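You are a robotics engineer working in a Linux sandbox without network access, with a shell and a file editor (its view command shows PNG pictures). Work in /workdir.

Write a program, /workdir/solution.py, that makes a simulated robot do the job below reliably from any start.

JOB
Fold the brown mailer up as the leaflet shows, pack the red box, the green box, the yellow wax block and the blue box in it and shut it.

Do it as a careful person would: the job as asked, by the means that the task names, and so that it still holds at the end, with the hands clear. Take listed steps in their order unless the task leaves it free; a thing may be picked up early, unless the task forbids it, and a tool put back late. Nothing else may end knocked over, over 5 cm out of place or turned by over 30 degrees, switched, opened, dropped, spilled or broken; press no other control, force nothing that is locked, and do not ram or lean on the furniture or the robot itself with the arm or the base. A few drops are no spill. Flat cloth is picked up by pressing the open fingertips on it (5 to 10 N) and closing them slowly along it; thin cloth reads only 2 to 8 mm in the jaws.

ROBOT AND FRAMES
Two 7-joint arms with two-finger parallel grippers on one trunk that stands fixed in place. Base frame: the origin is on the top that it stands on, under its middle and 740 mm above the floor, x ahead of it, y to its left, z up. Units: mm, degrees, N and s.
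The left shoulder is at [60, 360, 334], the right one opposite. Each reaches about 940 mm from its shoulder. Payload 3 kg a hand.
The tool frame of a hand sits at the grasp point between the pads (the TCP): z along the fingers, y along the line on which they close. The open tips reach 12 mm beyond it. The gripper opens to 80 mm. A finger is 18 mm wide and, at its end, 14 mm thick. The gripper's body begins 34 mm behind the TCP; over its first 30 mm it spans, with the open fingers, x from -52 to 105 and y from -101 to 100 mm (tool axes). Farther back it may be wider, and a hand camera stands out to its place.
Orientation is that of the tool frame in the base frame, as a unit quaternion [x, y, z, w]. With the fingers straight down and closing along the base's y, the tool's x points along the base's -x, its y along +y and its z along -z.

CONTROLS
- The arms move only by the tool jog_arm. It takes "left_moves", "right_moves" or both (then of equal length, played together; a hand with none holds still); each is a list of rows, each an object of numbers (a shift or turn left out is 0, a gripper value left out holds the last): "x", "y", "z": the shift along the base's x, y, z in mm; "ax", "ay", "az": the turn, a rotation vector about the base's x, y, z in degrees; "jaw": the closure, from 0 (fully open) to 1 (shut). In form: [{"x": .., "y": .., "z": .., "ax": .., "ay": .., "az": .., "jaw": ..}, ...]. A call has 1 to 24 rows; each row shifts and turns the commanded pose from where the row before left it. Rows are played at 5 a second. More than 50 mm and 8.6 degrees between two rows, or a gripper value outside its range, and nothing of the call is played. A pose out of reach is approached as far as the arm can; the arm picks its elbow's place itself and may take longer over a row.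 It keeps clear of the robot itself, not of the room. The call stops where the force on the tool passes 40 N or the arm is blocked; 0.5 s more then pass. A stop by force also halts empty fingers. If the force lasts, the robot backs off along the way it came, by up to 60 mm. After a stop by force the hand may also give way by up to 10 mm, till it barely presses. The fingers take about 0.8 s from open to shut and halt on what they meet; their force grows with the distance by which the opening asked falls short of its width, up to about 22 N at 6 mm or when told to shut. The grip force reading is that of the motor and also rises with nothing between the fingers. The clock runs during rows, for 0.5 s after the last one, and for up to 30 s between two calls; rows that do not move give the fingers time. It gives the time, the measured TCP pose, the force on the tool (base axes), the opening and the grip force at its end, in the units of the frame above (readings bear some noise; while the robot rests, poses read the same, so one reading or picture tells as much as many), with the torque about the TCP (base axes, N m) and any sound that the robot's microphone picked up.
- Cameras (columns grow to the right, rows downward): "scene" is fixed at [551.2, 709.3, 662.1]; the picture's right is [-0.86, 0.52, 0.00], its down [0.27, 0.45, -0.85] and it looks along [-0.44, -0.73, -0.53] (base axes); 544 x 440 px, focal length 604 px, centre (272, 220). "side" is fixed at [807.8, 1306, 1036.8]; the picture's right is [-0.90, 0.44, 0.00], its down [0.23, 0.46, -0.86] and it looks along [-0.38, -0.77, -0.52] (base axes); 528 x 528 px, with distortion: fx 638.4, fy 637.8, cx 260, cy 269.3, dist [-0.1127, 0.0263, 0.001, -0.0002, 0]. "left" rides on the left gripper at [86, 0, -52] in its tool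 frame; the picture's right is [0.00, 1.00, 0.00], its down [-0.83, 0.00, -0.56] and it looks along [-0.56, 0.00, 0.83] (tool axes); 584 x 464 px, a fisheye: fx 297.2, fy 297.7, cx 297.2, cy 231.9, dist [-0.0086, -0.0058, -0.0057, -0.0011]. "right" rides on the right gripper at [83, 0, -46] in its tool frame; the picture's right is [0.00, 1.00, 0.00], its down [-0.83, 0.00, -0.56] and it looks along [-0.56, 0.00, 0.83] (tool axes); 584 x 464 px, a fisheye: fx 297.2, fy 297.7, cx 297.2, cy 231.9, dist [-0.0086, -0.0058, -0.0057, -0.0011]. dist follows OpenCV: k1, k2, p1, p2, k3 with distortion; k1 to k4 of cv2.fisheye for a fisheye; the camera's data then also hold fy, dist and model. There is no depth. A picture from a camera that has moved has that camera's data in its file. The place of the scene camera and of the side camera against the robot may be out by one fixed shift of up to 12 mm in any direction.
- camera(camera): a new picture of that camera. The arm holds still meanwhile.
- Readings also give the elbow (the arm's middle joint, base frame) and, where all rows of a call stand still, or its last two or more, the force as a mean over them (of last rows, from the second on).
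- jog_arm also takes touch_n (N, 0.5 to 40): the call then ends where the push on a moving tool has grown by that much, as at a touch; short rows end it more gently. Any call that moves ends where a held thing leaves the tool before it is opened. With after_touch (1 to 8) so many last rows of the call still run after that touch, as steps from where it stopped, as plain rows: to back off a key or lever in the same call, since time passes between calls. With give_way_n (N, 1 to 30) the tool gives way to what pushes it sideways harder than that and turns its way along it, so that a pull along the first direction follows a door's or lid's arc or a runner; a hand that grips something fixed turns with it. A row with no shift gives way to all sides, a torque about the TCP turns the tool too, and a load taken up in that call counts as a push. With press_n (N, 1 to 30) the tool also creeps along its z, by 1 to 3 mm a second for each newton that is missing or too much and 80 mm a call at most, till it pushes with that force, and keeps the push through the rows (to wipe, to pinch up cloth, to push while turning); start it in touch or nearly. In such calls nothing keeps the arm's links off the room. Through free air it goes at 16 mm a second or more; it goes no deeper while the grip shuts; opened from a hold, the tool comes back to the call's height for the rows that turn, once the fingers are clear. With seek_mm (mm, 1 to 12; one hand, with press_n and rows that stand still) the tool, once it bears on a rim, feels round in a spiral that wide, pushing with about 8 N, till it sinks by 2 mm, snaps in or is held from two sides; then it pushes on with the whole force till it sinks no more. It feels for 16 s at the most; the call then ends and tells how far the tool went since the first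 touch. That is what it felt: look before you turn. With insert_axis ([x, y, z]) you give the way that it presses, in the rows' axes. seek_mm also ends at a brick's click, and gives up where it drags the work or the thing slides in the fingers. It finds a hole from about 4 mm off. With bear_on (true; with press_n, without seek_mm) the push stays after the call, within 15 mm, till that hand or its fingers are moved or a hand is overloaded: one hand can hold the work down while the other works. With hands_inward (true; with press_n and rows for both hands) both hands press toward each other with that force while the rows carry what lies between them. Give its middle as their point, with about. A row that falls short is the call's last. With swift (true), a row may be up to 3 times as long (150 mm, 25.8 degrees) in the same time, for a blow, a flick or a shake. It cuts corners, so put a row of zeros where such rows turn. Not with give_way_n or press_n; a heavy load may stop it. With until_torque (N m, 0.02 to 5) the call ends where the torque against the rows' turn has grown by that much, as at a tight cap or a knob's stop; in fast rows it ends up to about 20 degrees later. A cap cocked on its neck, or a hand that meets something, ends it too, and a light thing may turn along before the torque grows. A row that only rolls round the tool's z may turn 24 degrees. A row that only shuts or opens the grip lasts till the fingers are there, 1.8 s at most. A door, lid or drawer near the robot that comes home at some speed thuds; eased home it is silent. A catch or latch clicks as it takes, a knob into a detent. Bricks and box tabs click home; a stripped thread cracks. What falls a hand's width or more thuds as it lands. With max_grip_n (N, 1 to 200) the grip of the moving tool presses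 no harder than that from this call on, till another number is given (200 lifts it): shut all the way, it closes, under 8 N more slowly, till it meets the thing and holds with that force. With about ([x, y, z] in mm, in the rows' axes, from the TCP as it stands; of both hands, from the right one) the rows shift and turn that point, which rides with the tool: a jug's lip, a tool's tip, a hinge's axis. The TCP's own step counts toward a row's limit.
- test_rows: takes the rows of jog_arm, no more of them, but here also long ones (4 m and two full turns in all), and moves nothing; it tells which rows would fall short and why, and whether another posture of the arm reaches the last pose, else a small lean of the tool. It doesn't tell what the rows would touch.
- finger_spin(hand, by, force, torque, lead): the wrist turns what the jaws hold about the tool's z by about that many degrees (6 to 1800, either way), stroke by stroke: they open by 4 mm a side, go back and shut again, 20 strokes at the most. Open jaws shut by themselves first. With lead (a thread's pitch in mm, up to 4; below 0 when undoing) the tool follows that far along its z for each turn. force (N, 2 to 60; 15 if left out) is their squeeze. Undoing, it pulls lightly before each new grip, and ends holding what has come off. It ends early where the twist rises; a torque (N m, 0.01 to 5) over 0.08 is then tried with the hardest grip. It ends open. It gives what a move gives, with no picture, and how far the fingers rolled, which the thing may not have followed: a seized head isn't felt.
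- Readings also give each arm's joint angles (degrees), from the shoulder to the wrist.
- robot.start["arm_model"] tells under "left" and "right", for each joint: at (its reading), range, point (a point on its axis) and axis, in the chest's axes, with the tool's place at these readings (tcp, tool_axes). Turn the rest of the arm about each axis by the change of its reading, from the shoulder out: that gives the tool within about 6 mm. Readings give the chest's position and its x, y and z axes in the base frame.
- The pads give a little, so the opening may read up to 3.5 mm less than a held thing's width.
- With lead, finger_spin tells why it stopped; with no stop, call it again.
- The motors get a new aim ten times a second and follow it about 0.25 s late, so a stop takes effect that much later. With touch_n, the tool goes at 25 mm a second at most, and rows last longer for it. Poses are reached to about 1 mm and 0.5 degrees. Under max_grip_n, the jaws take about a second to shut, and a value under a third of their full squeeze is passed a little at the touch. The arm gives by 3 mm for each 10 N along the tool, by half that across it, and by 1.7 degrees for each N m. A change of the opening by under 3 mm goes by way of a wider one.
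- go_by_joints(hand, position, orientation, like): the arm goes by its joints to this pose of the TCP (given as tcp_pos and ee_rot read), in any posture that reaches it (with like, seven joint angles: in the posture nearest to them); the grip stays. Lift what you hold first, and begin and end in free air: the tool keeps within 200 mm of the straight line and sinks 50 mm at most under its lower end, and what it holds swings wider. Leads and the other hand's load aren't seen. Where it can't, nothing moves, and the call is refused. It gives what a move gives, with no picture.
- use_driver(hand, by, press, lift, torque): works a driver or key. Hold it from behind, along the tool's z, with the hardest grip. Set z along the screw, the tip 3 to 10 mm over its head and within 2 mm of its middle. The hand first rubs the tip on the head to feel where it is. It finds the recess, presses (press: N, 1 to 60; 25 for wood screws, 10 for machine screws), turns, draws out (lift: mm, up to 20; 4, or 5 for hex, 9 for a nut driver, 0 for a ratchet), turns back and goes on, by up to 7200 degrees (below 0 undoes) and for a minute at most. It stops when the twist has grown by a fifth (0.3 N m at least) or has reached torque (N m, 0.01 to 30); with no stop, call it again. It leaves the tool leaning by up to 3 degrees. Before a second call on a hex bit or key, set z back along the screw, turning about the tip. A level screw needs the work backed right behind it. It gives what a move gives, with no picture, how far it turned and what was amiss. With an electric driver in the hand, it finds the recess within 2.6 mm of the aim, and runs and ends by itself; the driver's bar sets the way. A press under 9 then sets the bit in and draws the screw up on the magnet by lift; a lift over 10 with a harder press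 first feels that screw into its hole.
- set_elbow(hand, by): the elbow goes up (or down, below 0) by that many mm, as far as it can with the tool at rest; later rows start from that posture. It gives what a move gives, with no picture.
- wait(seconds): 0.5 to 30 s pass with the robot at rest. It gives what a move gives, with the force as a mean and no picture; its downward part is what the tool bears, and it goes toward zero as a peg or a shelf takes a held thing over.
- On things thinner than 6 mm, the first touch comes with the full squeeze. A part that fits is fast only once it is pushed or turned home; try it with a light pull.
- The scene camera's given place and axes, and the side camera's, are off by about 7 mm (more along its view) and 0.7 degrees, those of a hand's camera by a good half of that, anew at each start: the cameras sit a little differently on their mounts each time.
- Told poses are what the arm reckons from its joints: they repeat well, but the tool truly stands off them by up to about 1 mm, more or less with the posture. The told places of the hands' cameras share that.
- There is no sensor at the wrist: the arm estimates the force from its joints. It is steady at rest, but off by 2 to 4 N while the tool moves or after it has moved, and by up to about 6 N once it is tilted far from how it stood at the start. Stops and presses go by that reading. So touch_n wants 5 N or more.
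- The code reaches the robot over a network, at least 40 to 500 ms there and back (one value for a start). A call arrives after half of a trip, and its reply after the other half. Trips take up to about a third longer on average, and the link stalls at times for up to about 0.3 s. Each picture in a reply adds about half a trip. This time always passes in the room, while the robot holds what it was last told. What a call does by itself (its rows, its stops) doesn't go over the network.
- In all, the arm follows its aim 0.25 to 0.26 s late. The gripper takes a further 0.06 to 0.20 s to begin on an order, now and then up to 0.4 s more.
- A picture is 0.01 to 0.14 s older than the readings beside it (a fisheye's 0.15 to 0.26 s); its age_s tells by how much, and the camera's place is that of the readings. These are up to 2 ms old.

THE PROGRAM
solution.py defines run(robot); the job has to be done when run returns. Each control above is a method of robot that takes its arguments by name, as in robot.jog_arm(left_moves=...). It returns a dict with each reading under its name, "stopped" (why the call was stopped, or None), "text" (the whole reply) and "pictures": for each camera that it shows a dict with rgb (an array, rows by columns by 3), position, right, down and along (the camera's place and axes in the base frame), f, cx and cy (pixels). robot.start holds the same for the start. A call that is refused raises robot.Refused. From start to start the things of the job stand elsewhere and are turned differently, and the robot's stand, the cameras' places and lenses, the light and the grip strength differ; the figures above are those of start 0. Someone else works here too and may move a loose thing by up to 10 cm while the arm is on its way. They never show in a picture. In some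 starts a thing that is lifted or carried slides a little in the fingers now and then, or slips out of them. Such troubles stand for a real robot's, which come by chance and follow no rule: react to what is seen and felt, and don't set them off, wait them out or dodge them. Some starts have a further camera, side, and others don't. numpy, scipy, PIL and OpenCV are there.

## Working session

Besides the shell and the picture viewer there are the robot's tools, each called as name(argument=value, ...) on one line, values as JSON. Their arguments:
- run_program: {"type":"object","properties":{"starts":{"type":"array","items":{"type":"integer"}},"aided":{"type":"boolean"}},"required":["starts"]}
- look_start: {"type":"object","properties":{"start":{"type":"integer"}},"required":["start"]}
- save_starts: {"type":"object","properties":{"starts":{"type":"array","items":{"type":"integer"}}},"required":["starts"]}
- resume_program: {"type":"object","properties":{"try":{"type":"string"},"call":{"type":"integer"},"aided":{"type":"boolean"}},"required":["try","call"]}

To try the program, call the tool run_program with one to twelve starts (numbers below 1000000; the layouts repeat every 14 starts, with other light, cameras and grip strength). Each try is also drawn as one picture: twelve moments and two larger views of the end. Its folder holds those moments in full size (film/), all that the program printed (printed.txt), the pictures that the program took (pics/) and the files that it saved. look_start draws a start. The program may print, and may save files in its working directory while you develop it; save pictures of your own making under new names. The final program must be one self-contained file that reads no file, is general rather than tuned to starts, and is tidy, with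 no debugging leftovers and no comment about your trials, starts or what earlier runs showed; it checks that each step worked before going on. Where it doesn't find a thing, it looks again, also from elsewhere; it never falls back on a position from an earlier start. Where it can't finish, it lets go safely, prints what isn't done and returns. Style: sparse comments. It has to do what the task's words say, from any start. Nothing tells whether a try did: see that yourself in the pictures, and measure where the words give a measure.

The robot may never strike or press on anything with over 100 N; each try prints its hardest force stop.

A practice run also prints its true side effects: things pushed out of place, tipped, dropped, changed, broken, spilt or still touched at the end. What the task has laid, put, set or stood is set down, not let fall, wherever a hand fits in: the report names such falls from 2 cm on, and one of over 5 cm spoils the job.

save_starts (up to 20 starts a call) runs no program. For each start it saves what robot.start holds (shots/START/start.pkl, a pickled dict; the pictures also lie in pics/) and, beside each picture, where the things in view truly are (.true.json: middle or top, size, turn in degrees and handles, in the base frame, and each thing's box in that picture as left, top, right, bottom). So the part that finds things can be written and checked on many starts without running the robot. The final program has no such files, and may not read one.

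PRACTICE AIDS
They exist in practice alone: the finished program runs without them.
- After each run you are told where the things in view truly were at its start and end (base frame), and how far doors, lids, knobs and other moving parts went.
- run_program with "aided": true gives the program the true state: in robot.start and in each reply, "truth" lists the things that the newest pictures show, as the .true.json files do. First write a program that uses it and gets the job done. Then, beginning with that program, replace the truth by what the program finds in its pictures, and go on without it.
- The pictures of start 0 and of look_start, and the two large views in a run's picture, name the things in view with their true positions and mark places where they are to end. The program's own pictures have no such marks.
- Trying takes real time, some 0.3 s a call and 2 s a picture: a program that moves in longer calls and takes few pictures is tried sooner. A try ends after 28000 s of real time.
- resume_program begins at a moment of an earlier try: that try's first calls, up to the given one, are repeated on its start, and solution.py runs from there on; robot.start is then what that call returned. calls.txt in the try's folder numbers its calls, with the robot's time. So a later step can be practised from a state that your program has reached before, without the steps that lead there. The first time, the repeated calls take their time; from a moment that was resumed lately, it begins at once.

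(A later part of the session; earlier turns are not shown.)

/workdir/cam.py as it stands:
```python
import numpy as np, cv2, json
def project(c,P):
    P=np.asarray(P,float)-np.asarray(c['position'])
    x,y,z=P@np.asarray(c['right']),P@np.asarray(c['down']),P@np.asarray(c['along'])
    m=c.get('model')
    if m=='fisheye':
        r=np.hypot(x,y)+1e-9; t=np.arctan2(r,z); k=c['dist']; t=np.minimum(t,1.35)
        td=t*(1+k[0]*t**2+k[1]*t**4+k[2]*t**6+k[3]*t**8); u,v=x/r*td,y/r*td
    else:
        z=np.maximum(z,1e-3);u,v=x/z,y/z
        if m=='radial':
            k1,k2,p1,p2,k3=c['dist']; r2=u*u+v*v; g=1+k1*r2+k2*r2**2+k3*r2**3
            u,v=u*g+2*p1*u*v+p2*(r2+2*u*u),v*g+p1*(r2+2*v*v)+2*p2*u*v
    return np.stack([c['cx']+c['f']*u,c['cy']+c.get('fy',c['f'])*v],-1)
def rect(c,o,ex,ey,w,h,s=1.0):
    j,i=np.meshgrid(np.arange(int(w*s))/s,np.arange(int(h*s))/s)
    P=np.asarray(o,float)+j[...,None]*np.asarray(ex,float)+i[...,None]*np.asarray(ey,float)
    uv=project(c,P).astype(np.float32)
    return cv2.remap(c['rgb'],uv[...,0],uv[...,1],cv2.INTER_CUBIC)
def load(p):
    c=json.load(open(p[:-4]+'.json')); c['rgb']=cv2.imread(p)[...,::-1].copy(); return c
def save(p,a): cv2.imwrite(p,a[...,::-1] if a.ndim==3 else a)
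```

View /workdir/v/a.png

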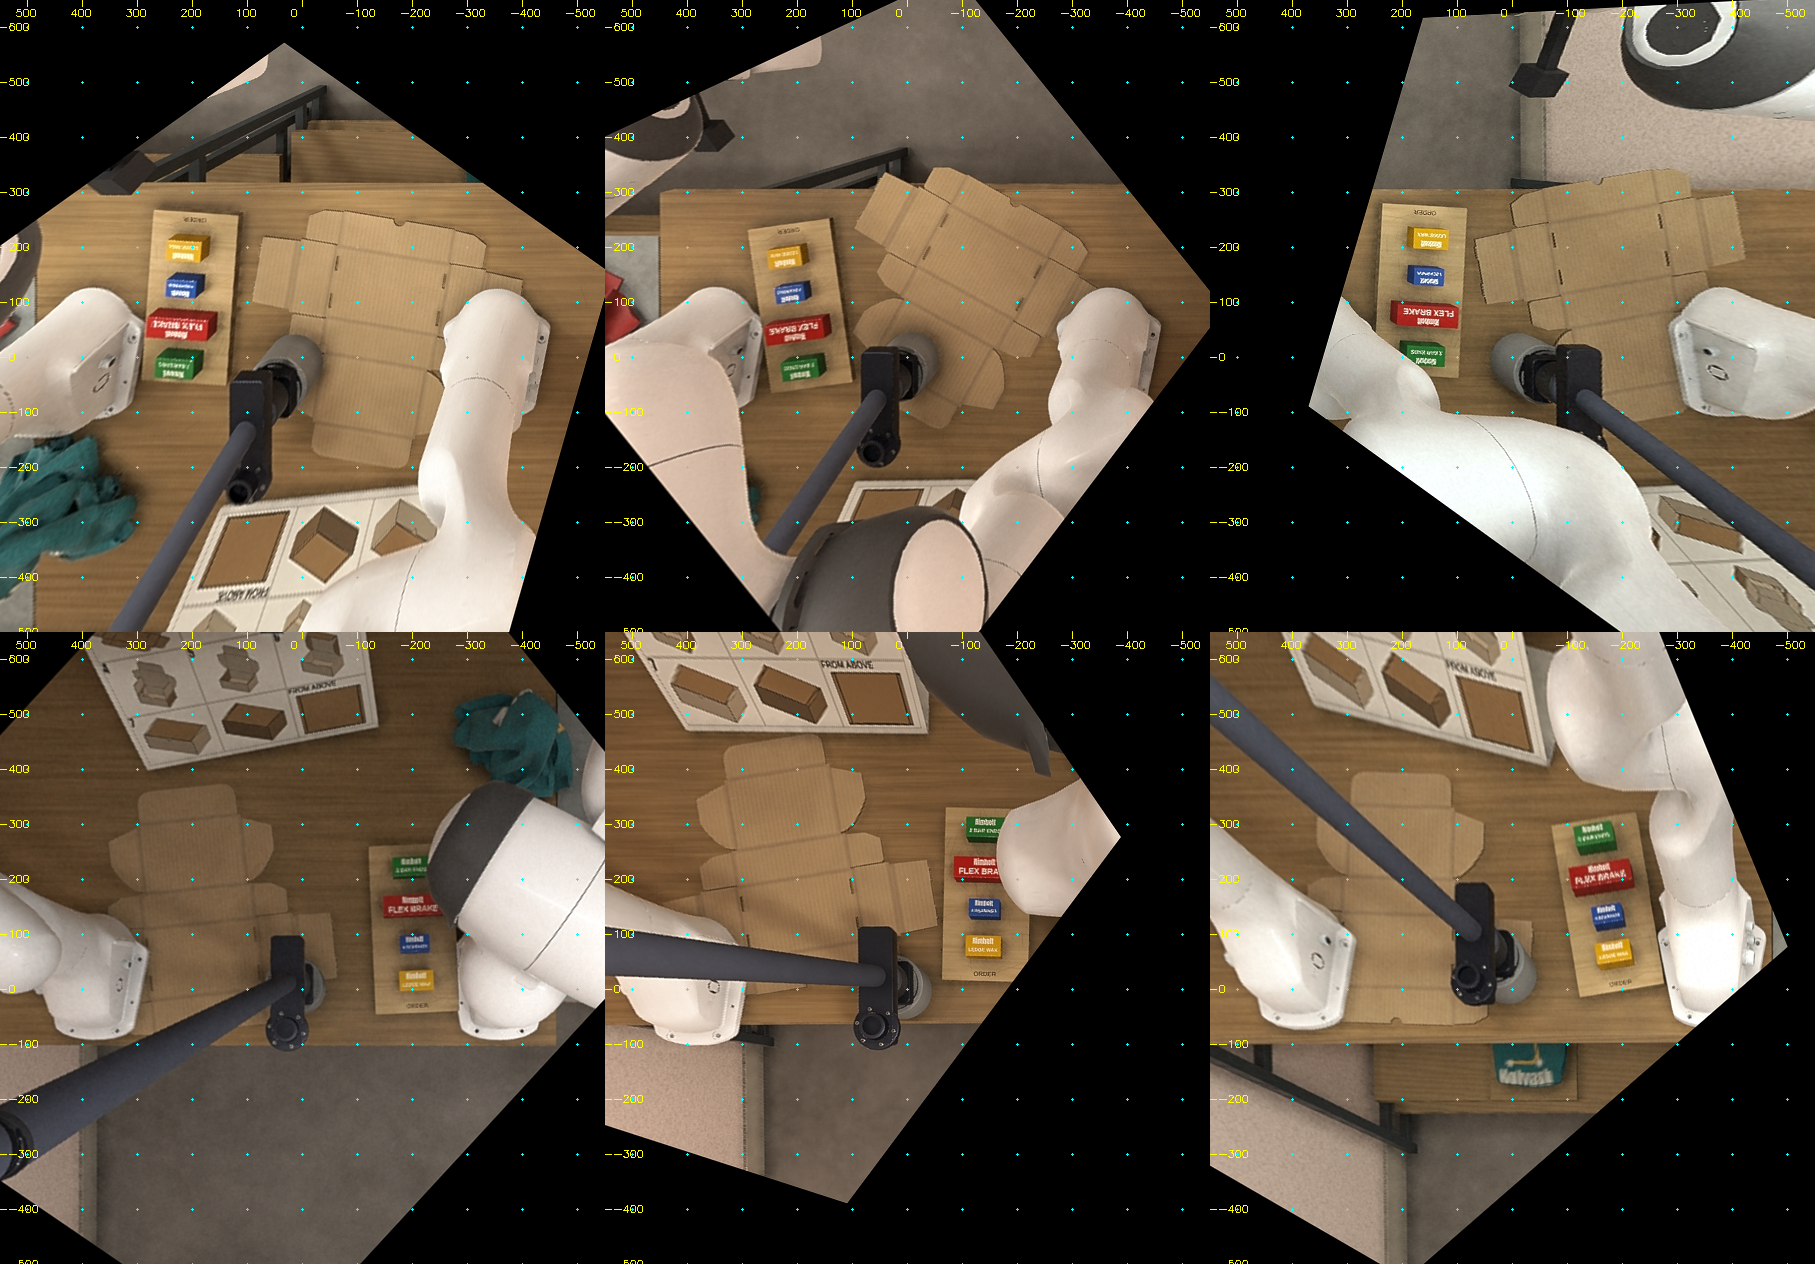

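```bash
cd /workdir
cat > kin.py <<'E'
import numpy as np
from scipy.spatial.transform import Rotation as Rot
SIGN={'left':np.array([-1,1,-1,1,-1,1,-1.]),'right':np.ones(7)}
BASE={'left':np.array([60,360,334.]),'right':np.array([60,-360,334.])}
LO=np.array([-164,-99,-164,6,-164,-33,-209.]);HI=np.array([164,99,164,174,164,179,119.])
def rz(a):
    c,s=np.cos(a),np.sin(a);return np.array([[c,-s,0],[s,c,0],[0,0,1]])
def ry(a):
    c,s=np.cos(a),np.sin(a);return np.array([[c,0,s],[0,1,0],[-s,0,c]])
OFF=np.array([[0,0,0],[0,0,0],[0,0,316],[82.5,0,0],[-82.5,0,384],[0,0,0],[-88,0,107.]])
def fk(h,q):
    q=np.radians(q)*SIGN[h];R=np.eye(3);p=BASE[h];P=[];A=[];Rs=[]
    for i in range(7):
        p=p+R@OFF[i];P.append(p);A.append(R[:,1 if i%2 else 2]);R=R@(ry if i%2 else rz)(q[i]);Rs.append(R)
    return p+R[:,2]*100,R,np.array(P),np.array(A)*SIGN[h][:,None],Rs
if __name__=='__main__':
    import pickle
    np.set_printoptions(precision=3,suppress=True)
    for s in (0,4):
        d=pickle.load(open(f'shots/{s}/start.pkl','rb'))
        for h in SIGN:
            m=d['arm_model'][h];p,R,P,A,_=fk(h,m['at'])
            print(p-d[h+'_tcp_pos'],abs(P-[0,0,334]-m['point']).max(),abs(A-m['axis']).max(),(Rot.from_matrix(R).inv()*Rot.from_quat(d[h+'_ee_rot'])).as_rotvec(degrees=True))
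E
python3 kin.py
```

```text
[ 0.168  0.02  -0.083] 0.06344540011838262 0.00010424592929020315 [0.041 0.067 0.002]
[0.062 0.194 0.036] 0.04619771279391216 0.00015045975836912697 [-0.016  0.037 -0.032]
[-0.154 -0.207  0.272] 0.07750735889800353 0.00011164865829527137 [-0.013 -0.01   0.021]
[-0.242 -0.157  0.115] 0.08502989783089276 0.00013412654605393648 [-0.022  0.018 -0.037]
```

```bash
cd /workdir; cat >> kin.py <<'E'
def ik(h,p,R,q0,it=60,null=None):
    q=np.array(q0,float)
    for k in range(it):
        pp,RR,P,A,_=fk(h,q)
        e=np.r_[(p-pp)/300,Rot.from_matrix(R@RR.T).as_rotvec()]
        if np.abs(e).max()<2e-4: return q,True
        J=np.vstack([np.cross(A,pp-P).T/300,A.T])
        dq=np.degrees(J.T@np.linalg.solve(J@J.T+1e-3*np.eye(6),e))
        lim=((q<=LO)&(dq<0))|((q>=HI)&(dq>0))
        if lim.any():
            J[:,lim]=0;dq=np.degrees(J.T@np.linalg.solve(J@J.T+1e-3*np.eye(6),e))
        q=np.clip(q+dq*min(1,20/(np.abs(dq).max()+1e-9)),LO,HI)
    return q,False
def tool(z,x):
    z=np.array(z,float);z/=np.linalg.norm(z);x=np.array(x,float);x-=z*(x@z);x/=np.linalg.norm(x)
    return np.c_[x,np.cross(z,x),z]
def campose(c,look,down):
    a=np.array(look,float)-c;a/=np.linalg.norm(a);d=np.array(down,float);d-=a*(d@a);d/=np.linalg.norm(d)
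    R=tool(.827*a-.562*d,-.562*a-.827*d)
    return np.array(c)-R@[85,0,-50],R
E
cat > solution.py <<'E'
import sys,os,time
import numpy as np
def run(robot):
    print(os.getcwd(),os.path.exists('/workdir/kin.py'),[m for m in dir(robot) if not m.startswith('_')])
    sys.path.insert(0,'/workdir')
    from kin import campose,Rot
    t=time.time()
    r=robot.jog_arm(left_moves=[{'z':30}]*3,right_moves=[{'z':30}]*3)
    print(time.time()-t,list(r),list(r['pictures']));print(r['text'])
    p,R=campose([330,110,330],[522,81,133],[0,0,1])
    t=time.time()
    r=robot.go_by_joints(hand='left',position=list(p),orientation=list(Rot.from_matrix(R).as_quat()))
    print(time.time()-t,r['text'])
    t=time.time()
    r=robot.camera(camera='left');print(time.time()-t,list(r),r['text'])
    r=robot.camera(camera='side')
    print(robot.test_rows(left_moves=[{'x':-100},{'x':-100},{'x':-100},{'x':-100},{'x':-100}])['text'])
E
python3 -c "
from kin import *
p,R=campose([330,110,330],[522,81,133],[0,0,1]);print(p,R)
print(ik('left',p,R,[40,0,0,120,0,55,40]))
p,R=campose([330,110,330],[522,81,133],[0,0,-1]);print(p,R)
print(ik('left',p,R,[40,0,0,120,0,55,-140]))
"
```

```text
[421.58365313  96.16705239 296.146137  ] [[-9.72577859e-01  1.49347695e-01  1.78290703e-01]
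 [ 1.46899781e-01  9.88784742e-01 -2.69293249e-02]
 [-1.80312959e-01 -3.46944695e-18 -9.83609291e-01]]
(array([ 38.37163389, -18.91433525,  -1.00774814, 147.18076055,
        -7.8190429 ,  42.86919204,  34.12630522]), True)
[362.14926256 105.1441218  236.89873597] [[ 1.92305208e-01 -1.49347695e-01  9.69904105e-01]
 [-2.90460991e-02 -9.88784742e-01 -1.46495933e-01]
 [ 9.80905210e-01  1.04083409e-17 -1.94486424e-01]]
(array([   9.81247161,  -26.6568919 ,   50.75229527,  168.88571375,
       -119.668429  ,   45.94055727,  -12.94432294]), True)
```

run_program(starts=[4], aided=true)

```text
start 4: the program ran to its end; ended at 4 s after 5 calls; force stops 0; side effects: none; picture: runs/003_start4/film.png
truly, at the start (base frame, mm): brown mailer middle [50.0, 169.0, 2.0], turned -84.0 degrees; red box middle [141.0, -206.0, 22.0], turned -87.0 degrees; brown mailer inside top [54.0, 170.0, 3.0], turned -84.0 degrees; green box middle [209.0, -203.0, 22.0], turned -87.0 degrees; yellow wax block middle [10.0, -212.0, 21.0], turned -87.0 degrees; blue box middle [74.0, -209.0, 21.0], turned -87.0 degrees; mailer leaflet middle [522.0, 81.0, 133.0], turned -79.0 degrees; yellow cloth middle [338.0, -612.0, 13.0], its own corners [[389.0, -664.0, 5.0], [432.0, -559.0, 1.0], [262.0, -519.0, 1.0], [246.0, -716.0, 1.0]], 40% lying open; teal t-shirt middle [426.0, -388.0, 35.0], its own corners (two of the hem, then the upper outer ends) [[431.0, -307.0, 2.0], [449.0, -383.0, 1.0], [328.0, -404.0, 1.0], [499.0, -327.0, 3.0]], the middle of its top edge [374.0, -480.0, 2.0], 17% lying open; red towel middle [125.0, -609.0, 19.0], its own corners [[29.0, -660.0, 18.0], [54.0, -528.0, 3.0], [64.0, -531.0, 18.0], [149.0, -681.0, 41.0]], 29% lying open; brown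 mailer right lid wing middle [252.0, 75.0, 2.0], turned to 0.0 degrees (shut 90.0, open 0.0); brown mailer tuck flap middle [329.0, 199.0, 2.0], turned to -0.0 degrees (shut 90.0, open 0.0)
truly, at the end (base frame, mm): brown mailer middle [50.0, 169.0, 2.0], turned -84.0 degrees; red box middle [141.0, -206.0, 22.0], turned -87.0 degrees; brown mailer inside top [54.0, 170.0, 3.0], turned -84.0 degrees; green box middle [209.0, -203.0, 22.0], turned -87.0 degrees; yellow wax block middle [10.0, -212.0, 21.0], turned -87.0 degrees; blue box middle [74.0, -209.0, 21.0], turned -87.0 degrees; mailer leaflet middle [522.0, 81.0, 133.0], turned -79.0 degrees; brown mailer tuck flap middle [329.0, 199.0, 2.0], turned to -0.0 degrees (shut 90.0, open 0.0); brown mailer right lid wing middle [252.0, 75.0, 2.0], turned to 0.0 degrees (shut 90.0, open 0.0); brown mailer lid middle [239.0, 189.0, 2.0], turned to 0.0 degrees (shut 90.0, open 0.0); yellow cloth middle [338.0, -612.0, 13.0], its own corners [[389.0, -664.0, 5.0], [432.0, -559.0, 1.0], [262.0, -519.0, 1.0], [246.0, -716.0, 1.0]], 40% lying open; teal t-shirt middle [426.0, -388.0, 35.0], its own corners (two of the hem, then the upper outer ends) [[431.0, -307.0, 2.0], [449.0, -383.0, 1.0], [328.0, -404.0, 1.0], [499.0, -327.0, 3.0]], the middle of its top edge [374.0, -480.0, 2.0], 17% lying open; brown mailer right back ear middle [158.0, 51.0, 2.0], turned to 0.0 degrees (shut 90.0, open 0.0); brown mailer left lid wing middle [228.0, 304.0, 2.0], turned to 0.0 degrees (shut 90.0, open 0.0); brown mailer back wall middle [146.0, 179.0, 2.0], turned to -0.0 degrees (shut 90.0, open 0.0); red towel middle [125.0, -609.0, 19.0], its own corners [[29.0, -660.0, 18.0], [54.0, -528.0, 3.0], [64.0, -531.0, 18.0], [149.0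, -681.0, 41.0]], 29% lying open
truly, parts that move: brown mailer right lid wing turns from 90 (shut) to 0 (open) degrees: 0 at the start, 0 to 0 on the way, 0 at the end; brown mailer tuck flap turns from 90 (shut) to 0 (open) degrees: -0 at the start, -0 to -0 on the way, -0 at the end; brown mailer lid turns from 90 (shut) to 0 (open) degrees: 0 at the start, 0 to 0 on the way, 0 at the end; brown mailer right back ear turns from 90 (shut) to 0 (open) degrees: 0 at the start, 0 to 0 on the way, 0 at the end; brown mailer left lid wing turns from 90 (shut) to 0 (open) degrees: 0 at the start, 0 to 0 on the way, 0 at the end; brown mailer back wall turns from 90 (shut) to 0 (open) degrees: -0 at the start, -0 to -0 on the way, -0 at the end
/workdir/runs/003_start4 True ['Refused', 'start']
1.389756679534912 ['stopped', 'text', 't', 'left_tcp_pos', 'left_ee_rot', 'left_ft_force', 'left_ft_torque', 'left_finger_gap', 'left_finger_force', 'left_joint angles', 'left_elbow', 'right_tcp_pos', 'right_ee_rot', 'right_ft_force', 'right_ft_torque', 'right_finger_gap', 'right_finger_force', 'right_joint angles', 'right_elbow', "left joints allow a turn about the tool's z of", "right joints allow a turn about the tool's z of", 'chest position', 'chest axes', 'truth', 'pictures'] []
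t: 1.4
left_tcp_pos: [483.2, -33.0, 405.3]
left_ee_rot: [0.0, 1.0, 0.0, 0.0]
left_ft_force: [0.3, -1.1, -2.1]
left_ft_torque: [0.1, -0.12, -0.22]
left_finger_gap: 80.0
left_finger_force: 0.0
left_joint angles: [37.8, 2.9, 5.2, 104.1, -0.3, 73.0, 43.1]
left_elbow: [132.9, 294.0, 646.1]
right_tcp_pos: [369.2, -560.7, 387.9]
right_ee_rot: [-0.002, 1.0, -0.002, -0.001]
right_ft_force: [1.0, -0.4, 0.7]
right_ft_torque: [-0.22, -0.02, 0.04]
right_finger_gap: 80.0
right_finger_force: 0.0
right_joint angles: [-33.7, -34.2, 0.7, 143.2, 0.2, 71.0, -33.4]
right_elbow: [-31.0, -297.9, 642.0]
left joints allow a turn about the tool's z of: [250.0, -70.0]
right joints allow a turn about the tool's z of: [210.0, -230.0]
chest position: [0.1, -0.0, 334.1]
chest axes: [[1.0, 0.0, 0.0], [0.0, 1.0, 0.0], [0.0, 0.0, 1.0]]
1.889768123626709 t: 3.4
left_tcp_pos: [421.3, 96.4, 296.4]
left_ee_rot: [0.075, 0.993, -0.006, 0.091]
left_ft_force: [-0.1, -0.5, -1.2]
left_ft_torque: [0.0, -0.32, -0.01]
left_finger_gap: 80.0
left_finger_force: 0.0
left_joint angles: [31.7, -19.1, 5.7, 147.3, -4.7, 42.7, 31.7]
left_elbow: [33.9, 367.0, 660.0]
right_tcp_pos: [369.5, -560.7, 387.6]
right_ee_rot: [-0.002, 1.0, -0.001, -0.001]
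right_ft_force: [0.2, 0.4, 0.9]
right_ft_torque: [-0.31, -0.1, 0.06]
right_finger_gap: 80.0
right_finger_force: 0.0
right_joint angles: [-33.7, -34.1, 0.7, 143.2, 0.2, 71.0, -33.4]
right_elbow: [-30.0, -298.0, 641.9]
chest position: [0.1, -0.0, 334.1]
chest axes: [[1.0, 0.0001, 0.0], [-0.0001, 1.0, 0.0], [0.0, 0.0, 1.0]]
1.059401512145996 ['stopped', 'text', 'taken', 'truth', 'pictures'] taken
left hand would fall short: row 5 (row 5: the arm would meet the robot's body; short by 84.0 mm and 0.0 degrees; another posture of the arm reaches the last pose)
```

```bash
cd /workdir; ls -R runs/003_start4; cat runs/003_start4/calls.txt; cat > t.py <<'E'
from cam import *
import glob
c=load(glob.glob('runs/003_start4/pics/*_left.png')[0] if 0 else sorted(glob.glob('runs/003_start4/pics/*_left.png'))[-1])
ex=np.array([np.cos(np.radians(-79)),np.sin(np.radians(-79)),0]); n=np.array([-ex[1],ex[0],0])
up=n*.57+np.array([0,0,.82])
a=rect(c,np.array([522,81,133])-ex*230+up*180,ex,-up,460,360,3.2)
save('v/a.png',a)
E
python3 t.py
```

```text
runs/003_start4:
calls.txt
film
film.png
pics
printed.txt
solution.py

runs/003_start4/film:
00_0s.png
01_0s.png
02_0s.png
03_0s.png
04_0s.png
05_0s.png
06_4s.png
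07_4s.png
08_4s.png
09_4s.png
10_4s.png
11_4s.png

runs/003_start4/pics:
000_left.json
000_left.png
000_right.json
000_right.png
000_scene.json
000_scene.png
000_side.json
000_side.png
003_left.json
003_left.png
004_side.json
004_side.png
1 1.4 s jog_arm
2 3.4 s go_by_joints
3 3.5 s camera
4 3.6 s camera
5 3.8 s test_rows
```

View /workdir/v/a.png

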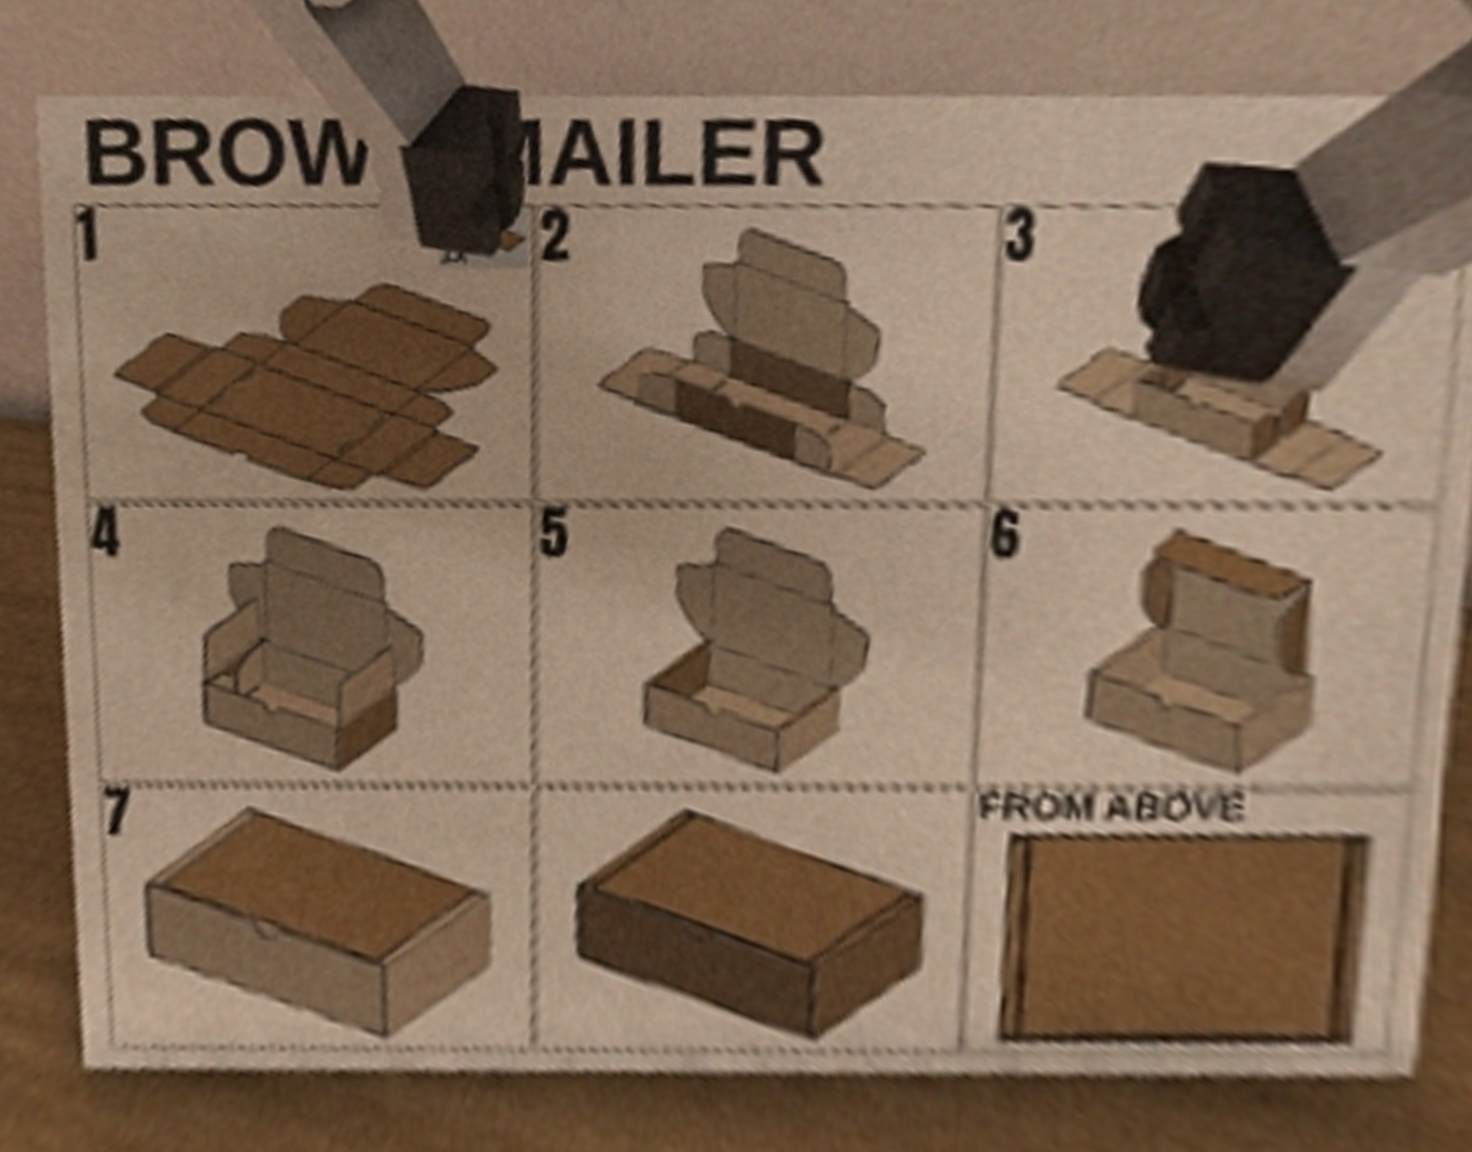

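```bash
cd /workdir
cat > lib.py <<'E'
import numpy as np, json, pickle
from kin import *
np.set_printoptions(precision=1,suppress=True,linewidth=200)
H=('left','right')
class Bot:
    def __init__(s,robot):
        s.r=robot;s.s=robot.start;s.n=0
    def pose(s,h): return np.array(s.s[h+'_tcp_pos']),Rot.from_quat(s.s[h+'_ee_rot']).as_matrix()
    def q(s,h): return np.array(s.s[h+'_joint angles'])
    def f(s,h): return np.array(s.s[h+'_ft_force'])
    def show(s,h,tag=''): print(tag,h[0],s.s['t'],s.pose(h)[0],'F',s.f(h),'q',s.q(h).round(),'gap',s.s[h+'_finger_gap'],s.s['stopped'] or '')
    def move(s,step=40,turn=8,**kw):
        tg={h:kw.pop(h) for h in H if h in kw}
        tg={h:(v if isinstance(v,list) else [v]) for h,v in tg.items()}
        cur={h:s.pose(h) for h in tg};rows={h:[] for h in tg}
        for k in range(max(map(len,tg.values()))):
            d={}
            for h in tg:
                w=tg[h][min(k,len(tg[h])-1)];p=cur[h][0] if w[0] is None else np.array(w[0],float);R=cur[h][1] if w[1] is None else w[1]
                d[h]=(p-cur[h][0],Rot.from_matrix(R@cur[h][1].T).as_rotvec(degrees=True),w[2] if len(w)>2 else None);cur[h]=(p,R)
            n=max(1,*[int(np.ceil(max(np.linalg.norm(a)/step,np.linalg.norm(b)/turn))) for a,b,_ in d.values()])
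            for h,(a,b,g) in d.items():
                r=dict(zip(('x','y','z','ax','ay','az'),map(float,np.r_[a,b]/n)))
                if g is not None: r['jaw']=1-g/80
                rows[h]+=[r]*n
        for i in range(0,len(rows[h]),24):
            s.s=s.r.jog_arm(**{h+'_moves':rows[h][i:i+24] for h in rows},**kw)
            ex=[l for l in s.s['text'].split('\n') if not l.startswith(('t:','left_','right_','left joints','right joints','chest'))]
            if ex: print('  !',ex)
            if s.s['stopped']: return False
        return True
    def go(s,h,p,R,like=None):
        kw={} if like is None else {'like':[float(v) for v in like]}
        s.s=s.r.go_by_joints(hand=h,position=[float(v) for v in p],orientation=[float(v) for v in Rot.from_matrix(R).as_quat()],**kw)
    def pic(s,c):
        r=s.r.camera(camera=c);s.truth=r.get('truth');return r['pictures'][c]
    def state(s,tag='',cams=('side',)):
        for c in cams: s.pic(c)
        T=s.truth;T=T['things'] if isinstance(T,dict) else T
        print(tag,[(t['centre'],t['yaw'],t['tilt']) for t in T if t['name']=='brown mailer'],{t['name'][13:]:t['now'] for t in T if 'now' in t and 'mailer' in t['name']})
        return T
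E
cat > solution.py <<'E'
import sys;sys.path.insert(0,'/workdir')
from lib import *
def run(robot):
    b=Bot(robot)
    D=tool([0,0,-1],[-1,0,0])
    p,R=campose([560,110,330],[560,-100,300],[0,0,1])
    b.move(right=([560,-100,300],D))
    b.go('left',p,R);b.show('left')
    log=[]
    for a,g in [(0,80),(90,80),(90,0),(-90,0),(-90,80)]:
        b.move(right=[([560,-100,300],rz(np.radians(a/2))@D,g),([560,-100,300],rz(np.radians(a))@D,g)]);b.s=robot.wait(seconds=1)
        log.append((b.pose('right'),b.s['right_finger_gap'],b.pic('left')))
    for a,g in [(-90,0),(-90,30),(0,0)]:
        b.move(right=[([560,-30 if a else -60,335],rz(np.radians(a))@D,g)]);b.s=robot.wait(seconds=1);b.show('right')
        log.append((b.pose('right'),b.s['right_finger_gap'],b.pic('left')))
        if g==30: b.move(right=[([560,-70,335],None,g)])
    b.move(right=([560,-400,335],D))
    for c,l in [([260,-130,330],[150,-160,0]),([260,-80,200],[200,-80,0]),([260,-200,200],[200,-230,0])]:
        p,R=campose(c,l,[1,0,0])
        try: b.go('left',p,R);b.show('left')
        except robot.Refused as e: print(e)
        log.append((b.pose('left'),0,b.pic('left')));b.state(cams=())
    pickle.dump(log,open('log.pkl','wb'))
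E
```

```text
(no output)
```

run_program(starts=[10], aided=true)

```text
start 10: the program ran to its end; ended at 47 s after 34 calls; force stops 1, the hardest at 47 N; side effects: none; picture: runs/004_start10/film.png
truly, at the start (base frame, mm): brown mailer middle [200.0, -164.0, 2.0], turned 100.0 degrees; red box middle [92.0, 183.0, 22.0], turned 87.0 degrees; brown mailer inside top [196.0, -164.0, 3.0], turned 100.0 degrees; green box middle [25.0, 187.0, 22.0], turned 87.0 degrees; yellow wax block middle [224.0, 175.0, 21.0], turned 87.0 degrees; blue box middle [159.0, 179.0, 21.0], turned 87.0 degrees; brown mailer front wall middle [293.0, -148.0, 2.0], turned to 0.0 degrees (shut 90.0, open 0.0); brown mailer left front ear middle [314.0, -275.0, 2.0], turned to -0.0 degrees (shut 90.0, open 0.0); brown mailer right front ear middle [271.0, -21.0, 2.0], turned to -0.0 degrees (shut 90.0, open 0.0); brown mailer left outer wall middle [222.0, -297.0, 2.0], turned to 0.0 degrees (shut 90.0, open 0.0)
truly, at the end (base frame, mm): brown mailer middle [200.0, -164.0, 2.0], turned 100.0 degrees; red box middle [92.0, 183.0, 22.0], turned 87.0 degrees; brown mailer inside top [196.0, -164.0, 3.0], turned 100.0 degrees; green box middle [25.0, 187.0, 22.0], turned 87.0 degrees; yellow wax block middle [224.0, 175.0, 21.0], turned 87.0 degrees; blue box middle [159.0, 179.0, 21.0], turned 87.0 degrees; brown mailer front wall middle [293.0, -148.0, 2.0], turned to 0.0 degrees (shut 90.0, open 0.0); brown mailer left front ear middle [314.0, -275.0, 2.0], turned to -0.0 degrees (shut 90.0, open 0.0); brown mailer left outer wall middle [222.0, -297.0, 2.0], turned to 0.0 degrees (shut 90.0, open 0.0); brown mailer left wall top middle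 [228.0, -331.0, 2.0], turned to 0.0 degrees (shut 90.0, open 0.0); brown mailer left inner wall middle [234.0, -365.0, 2.0], turned to 0.0 degrees (shut 90.0, open 0.0); brown mailer left back ear middle [129.0, -306.0, 2.0], turned to 0.0 degrees (shut 90.0, open 0.0); brown mailer back wall middle [105.0, -180.0, 2.0], turned to -0.0 degrees (shut 90.0, open 0.0); brown mailer right front ear middle [271.0, -21.0, 2.0], turned to -0.0 degrees (shut 90.0, open 0.0); brown mailer right outer wall middle [177.0, -31.0, 2.0], turned to 0.0 degrees (shut 90.0, open 0.0); brown mailer right wall top middle [171.0, 4.0, 2.0], turned to 0.0 degrees (shut 90.0, open 0.0)
truly, parts that move: brown mailer front wall turns from 90 (shut) to 0 (open) degrees: 0 at the start, 0 to 0 on the way, 0 at the end; brown mailer left front ear turns from 90 (shut) to 0 (open) degrees: -0 at the start, -0 to -0 on the way, -0 at the end; brown mailer right front ear turns from 90 (shut) to 0 (open) degrees: -0 at the start, -0 to -0 on the way, -0 at the end; brown mailer left outer wall turns from 90 (shut) to 0 (open) degrees: 0 at the start, 0 to 0 on the way, 0 at the end; brown mailer right outer wall turns from 90 (shut) to 0 (open) degrees: 0 at the start, 0 to 0 on the way, 0 at the end; brown mailer back wall turns from 90 (shut) to 0 (open) degrees: -0 at the start, -0 to -0 on the way, -0 at the end; brown mailer right wall top turns from 90 (shut) to 0 (open) degrees: 0 at the start, 0 to 0 on the way, 0 at the end; brown mailer left wall top turns from 90 (shut) to 0 (open) degrees: 0 at the start, 0 to 0 on the way, 0 at the end
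 l 4.2 [559.7  15.4 359. ] F [ 0.8 -1.5  5.4] q [  18.    2.    8.  121.   59.   50. -101.] gap 79.9 
  ! ['stops so far: 1, the hardest at 47 N', 'stopped in row 2 (left hand): the force on the tool passed its limit at 47 N (the readings are from after the stop) (hand on the other arm); the commanded pose is now the measured one']
 r 30.4 [565.3 -51.2 325.2] F [1.7 0.5 0.5] q [ 65.  10. -36. 109.   7.  63. 117.] gap 0.0 
  ! ['stops so far: 1, the hardest at 47 N']
 r 32.9 [563.6 -41.  330.2] F [  8.1 -20.5  -8.4] q [ 65.  11. -35. 107.   8.  65. 119.] gap 30.1 
  ! ['stops so far: 1, the hardest at 47 N']
  ! ['stops so far: 1, the hardest at 47 N']
 r 38.2 [563.1 -64.7 334.6] F [ 5.7 -4.7 -1. ] q [ 57.   7. -28. 110.   5.  64.  27.] gap 0.0 
  ! ['stops so far: 1, the hardest at 47 N']
 l 44.5 [ 271.7 -139.2  232.6] F [ 2.  -1.1  3.1] q [ 66.  24. -16. 106.  46.  91.  31.] gap 79.9 
 [([200.0, -164.0, 2.0], 100.0, 0)] {'front wall': 0.0, 'right front ear': -0.0, 'left front ear': -0.0, 'right outer wall': 0.0, 'left outer wall': 0.0, 'back wall': -0.0, 'right wall top': 0.0, 'left wall top': 0.0, 'right back ear': 0.0, 'right inner wall': 0.0}
 l 45.6 [274.7 -80.3 102.2] F [ 1.8 -1.2  6.4] q [ 69.  32. -19. 114.  47.  82.  22.] gap 79.9 
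 [([200.0, -164.0, 2.0], 100.0, 0)] {'right front ear': -0.0, 'front wall': 0.0, 'right outer wall': 0.0, 'right wall top': 0.0, 'right inner wall': 0.0, 'right back ear': 0.0, 'back wall': -0.0, 'left front ear': -0.0, 'left outer wall': 0.0, 'left wall top': 0.0}
 l 47.2 [ 275.4 -214.4  104.1] F [ 0.8 -0.4  3.1] q [60. 43. -3. 93. 48. 79. 28.] gap 79.9 
 [([200.0, -164.0, 2.0], 100.0, 0)] {'front wall': 0.0, 'left front ear': -0.0, 'left outer wall': 0.0, 'left wall top': 0.0, 'left inner wall': 0.0, 'left back ear': 0.0, 'back wall': -0.0, 'right front ear': -0.0, 'right outer wall': 0.0, 'right wall top': 0.0}
```

```bash
cd /workdir; cat > t.py <<'E'
from cam import *
import pickle
L=pickle.load(open('runs/004_start10/log.pkl','rb'))
ims=[c['rgb'][::-1,::-1] for _,_,c in L[:6]]
save('v/a.png',np.vstack([np.hstack(ims[:3]),np.hstack(ims[3:6])]))
def grid(a,s,x0,y0,st=20,sy=1):
    a=a.copy()
    for g in range(-400,401,st):
        x=int((g-x0)*s);y=int((g-y0)*s*sy)
        cv2.putText(a,str(g),(2,y+3),0,.35,(255,255,0));cv2.putText(a,str(g),(x-12,10),0,.35,(255,255,0))
        for h in range(-400,401,st): cv2.circle(a,(int((h-x0)*s),y),1,(0,255,255),-1)
    return a
y=np.radians(99.7);u=np.array([np.cos(y),np.sin(y),0]);v=np.array([-u[1],u[0],0])
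a=rect(L[8][2],np.array([200,-164,3])-u*260+v*330,u,-v,520,480,2.5)
save('v/b.png',grid(a,2.5,-260,330,20,-1))
E
python3 t.py
```

```text
(no output)
```

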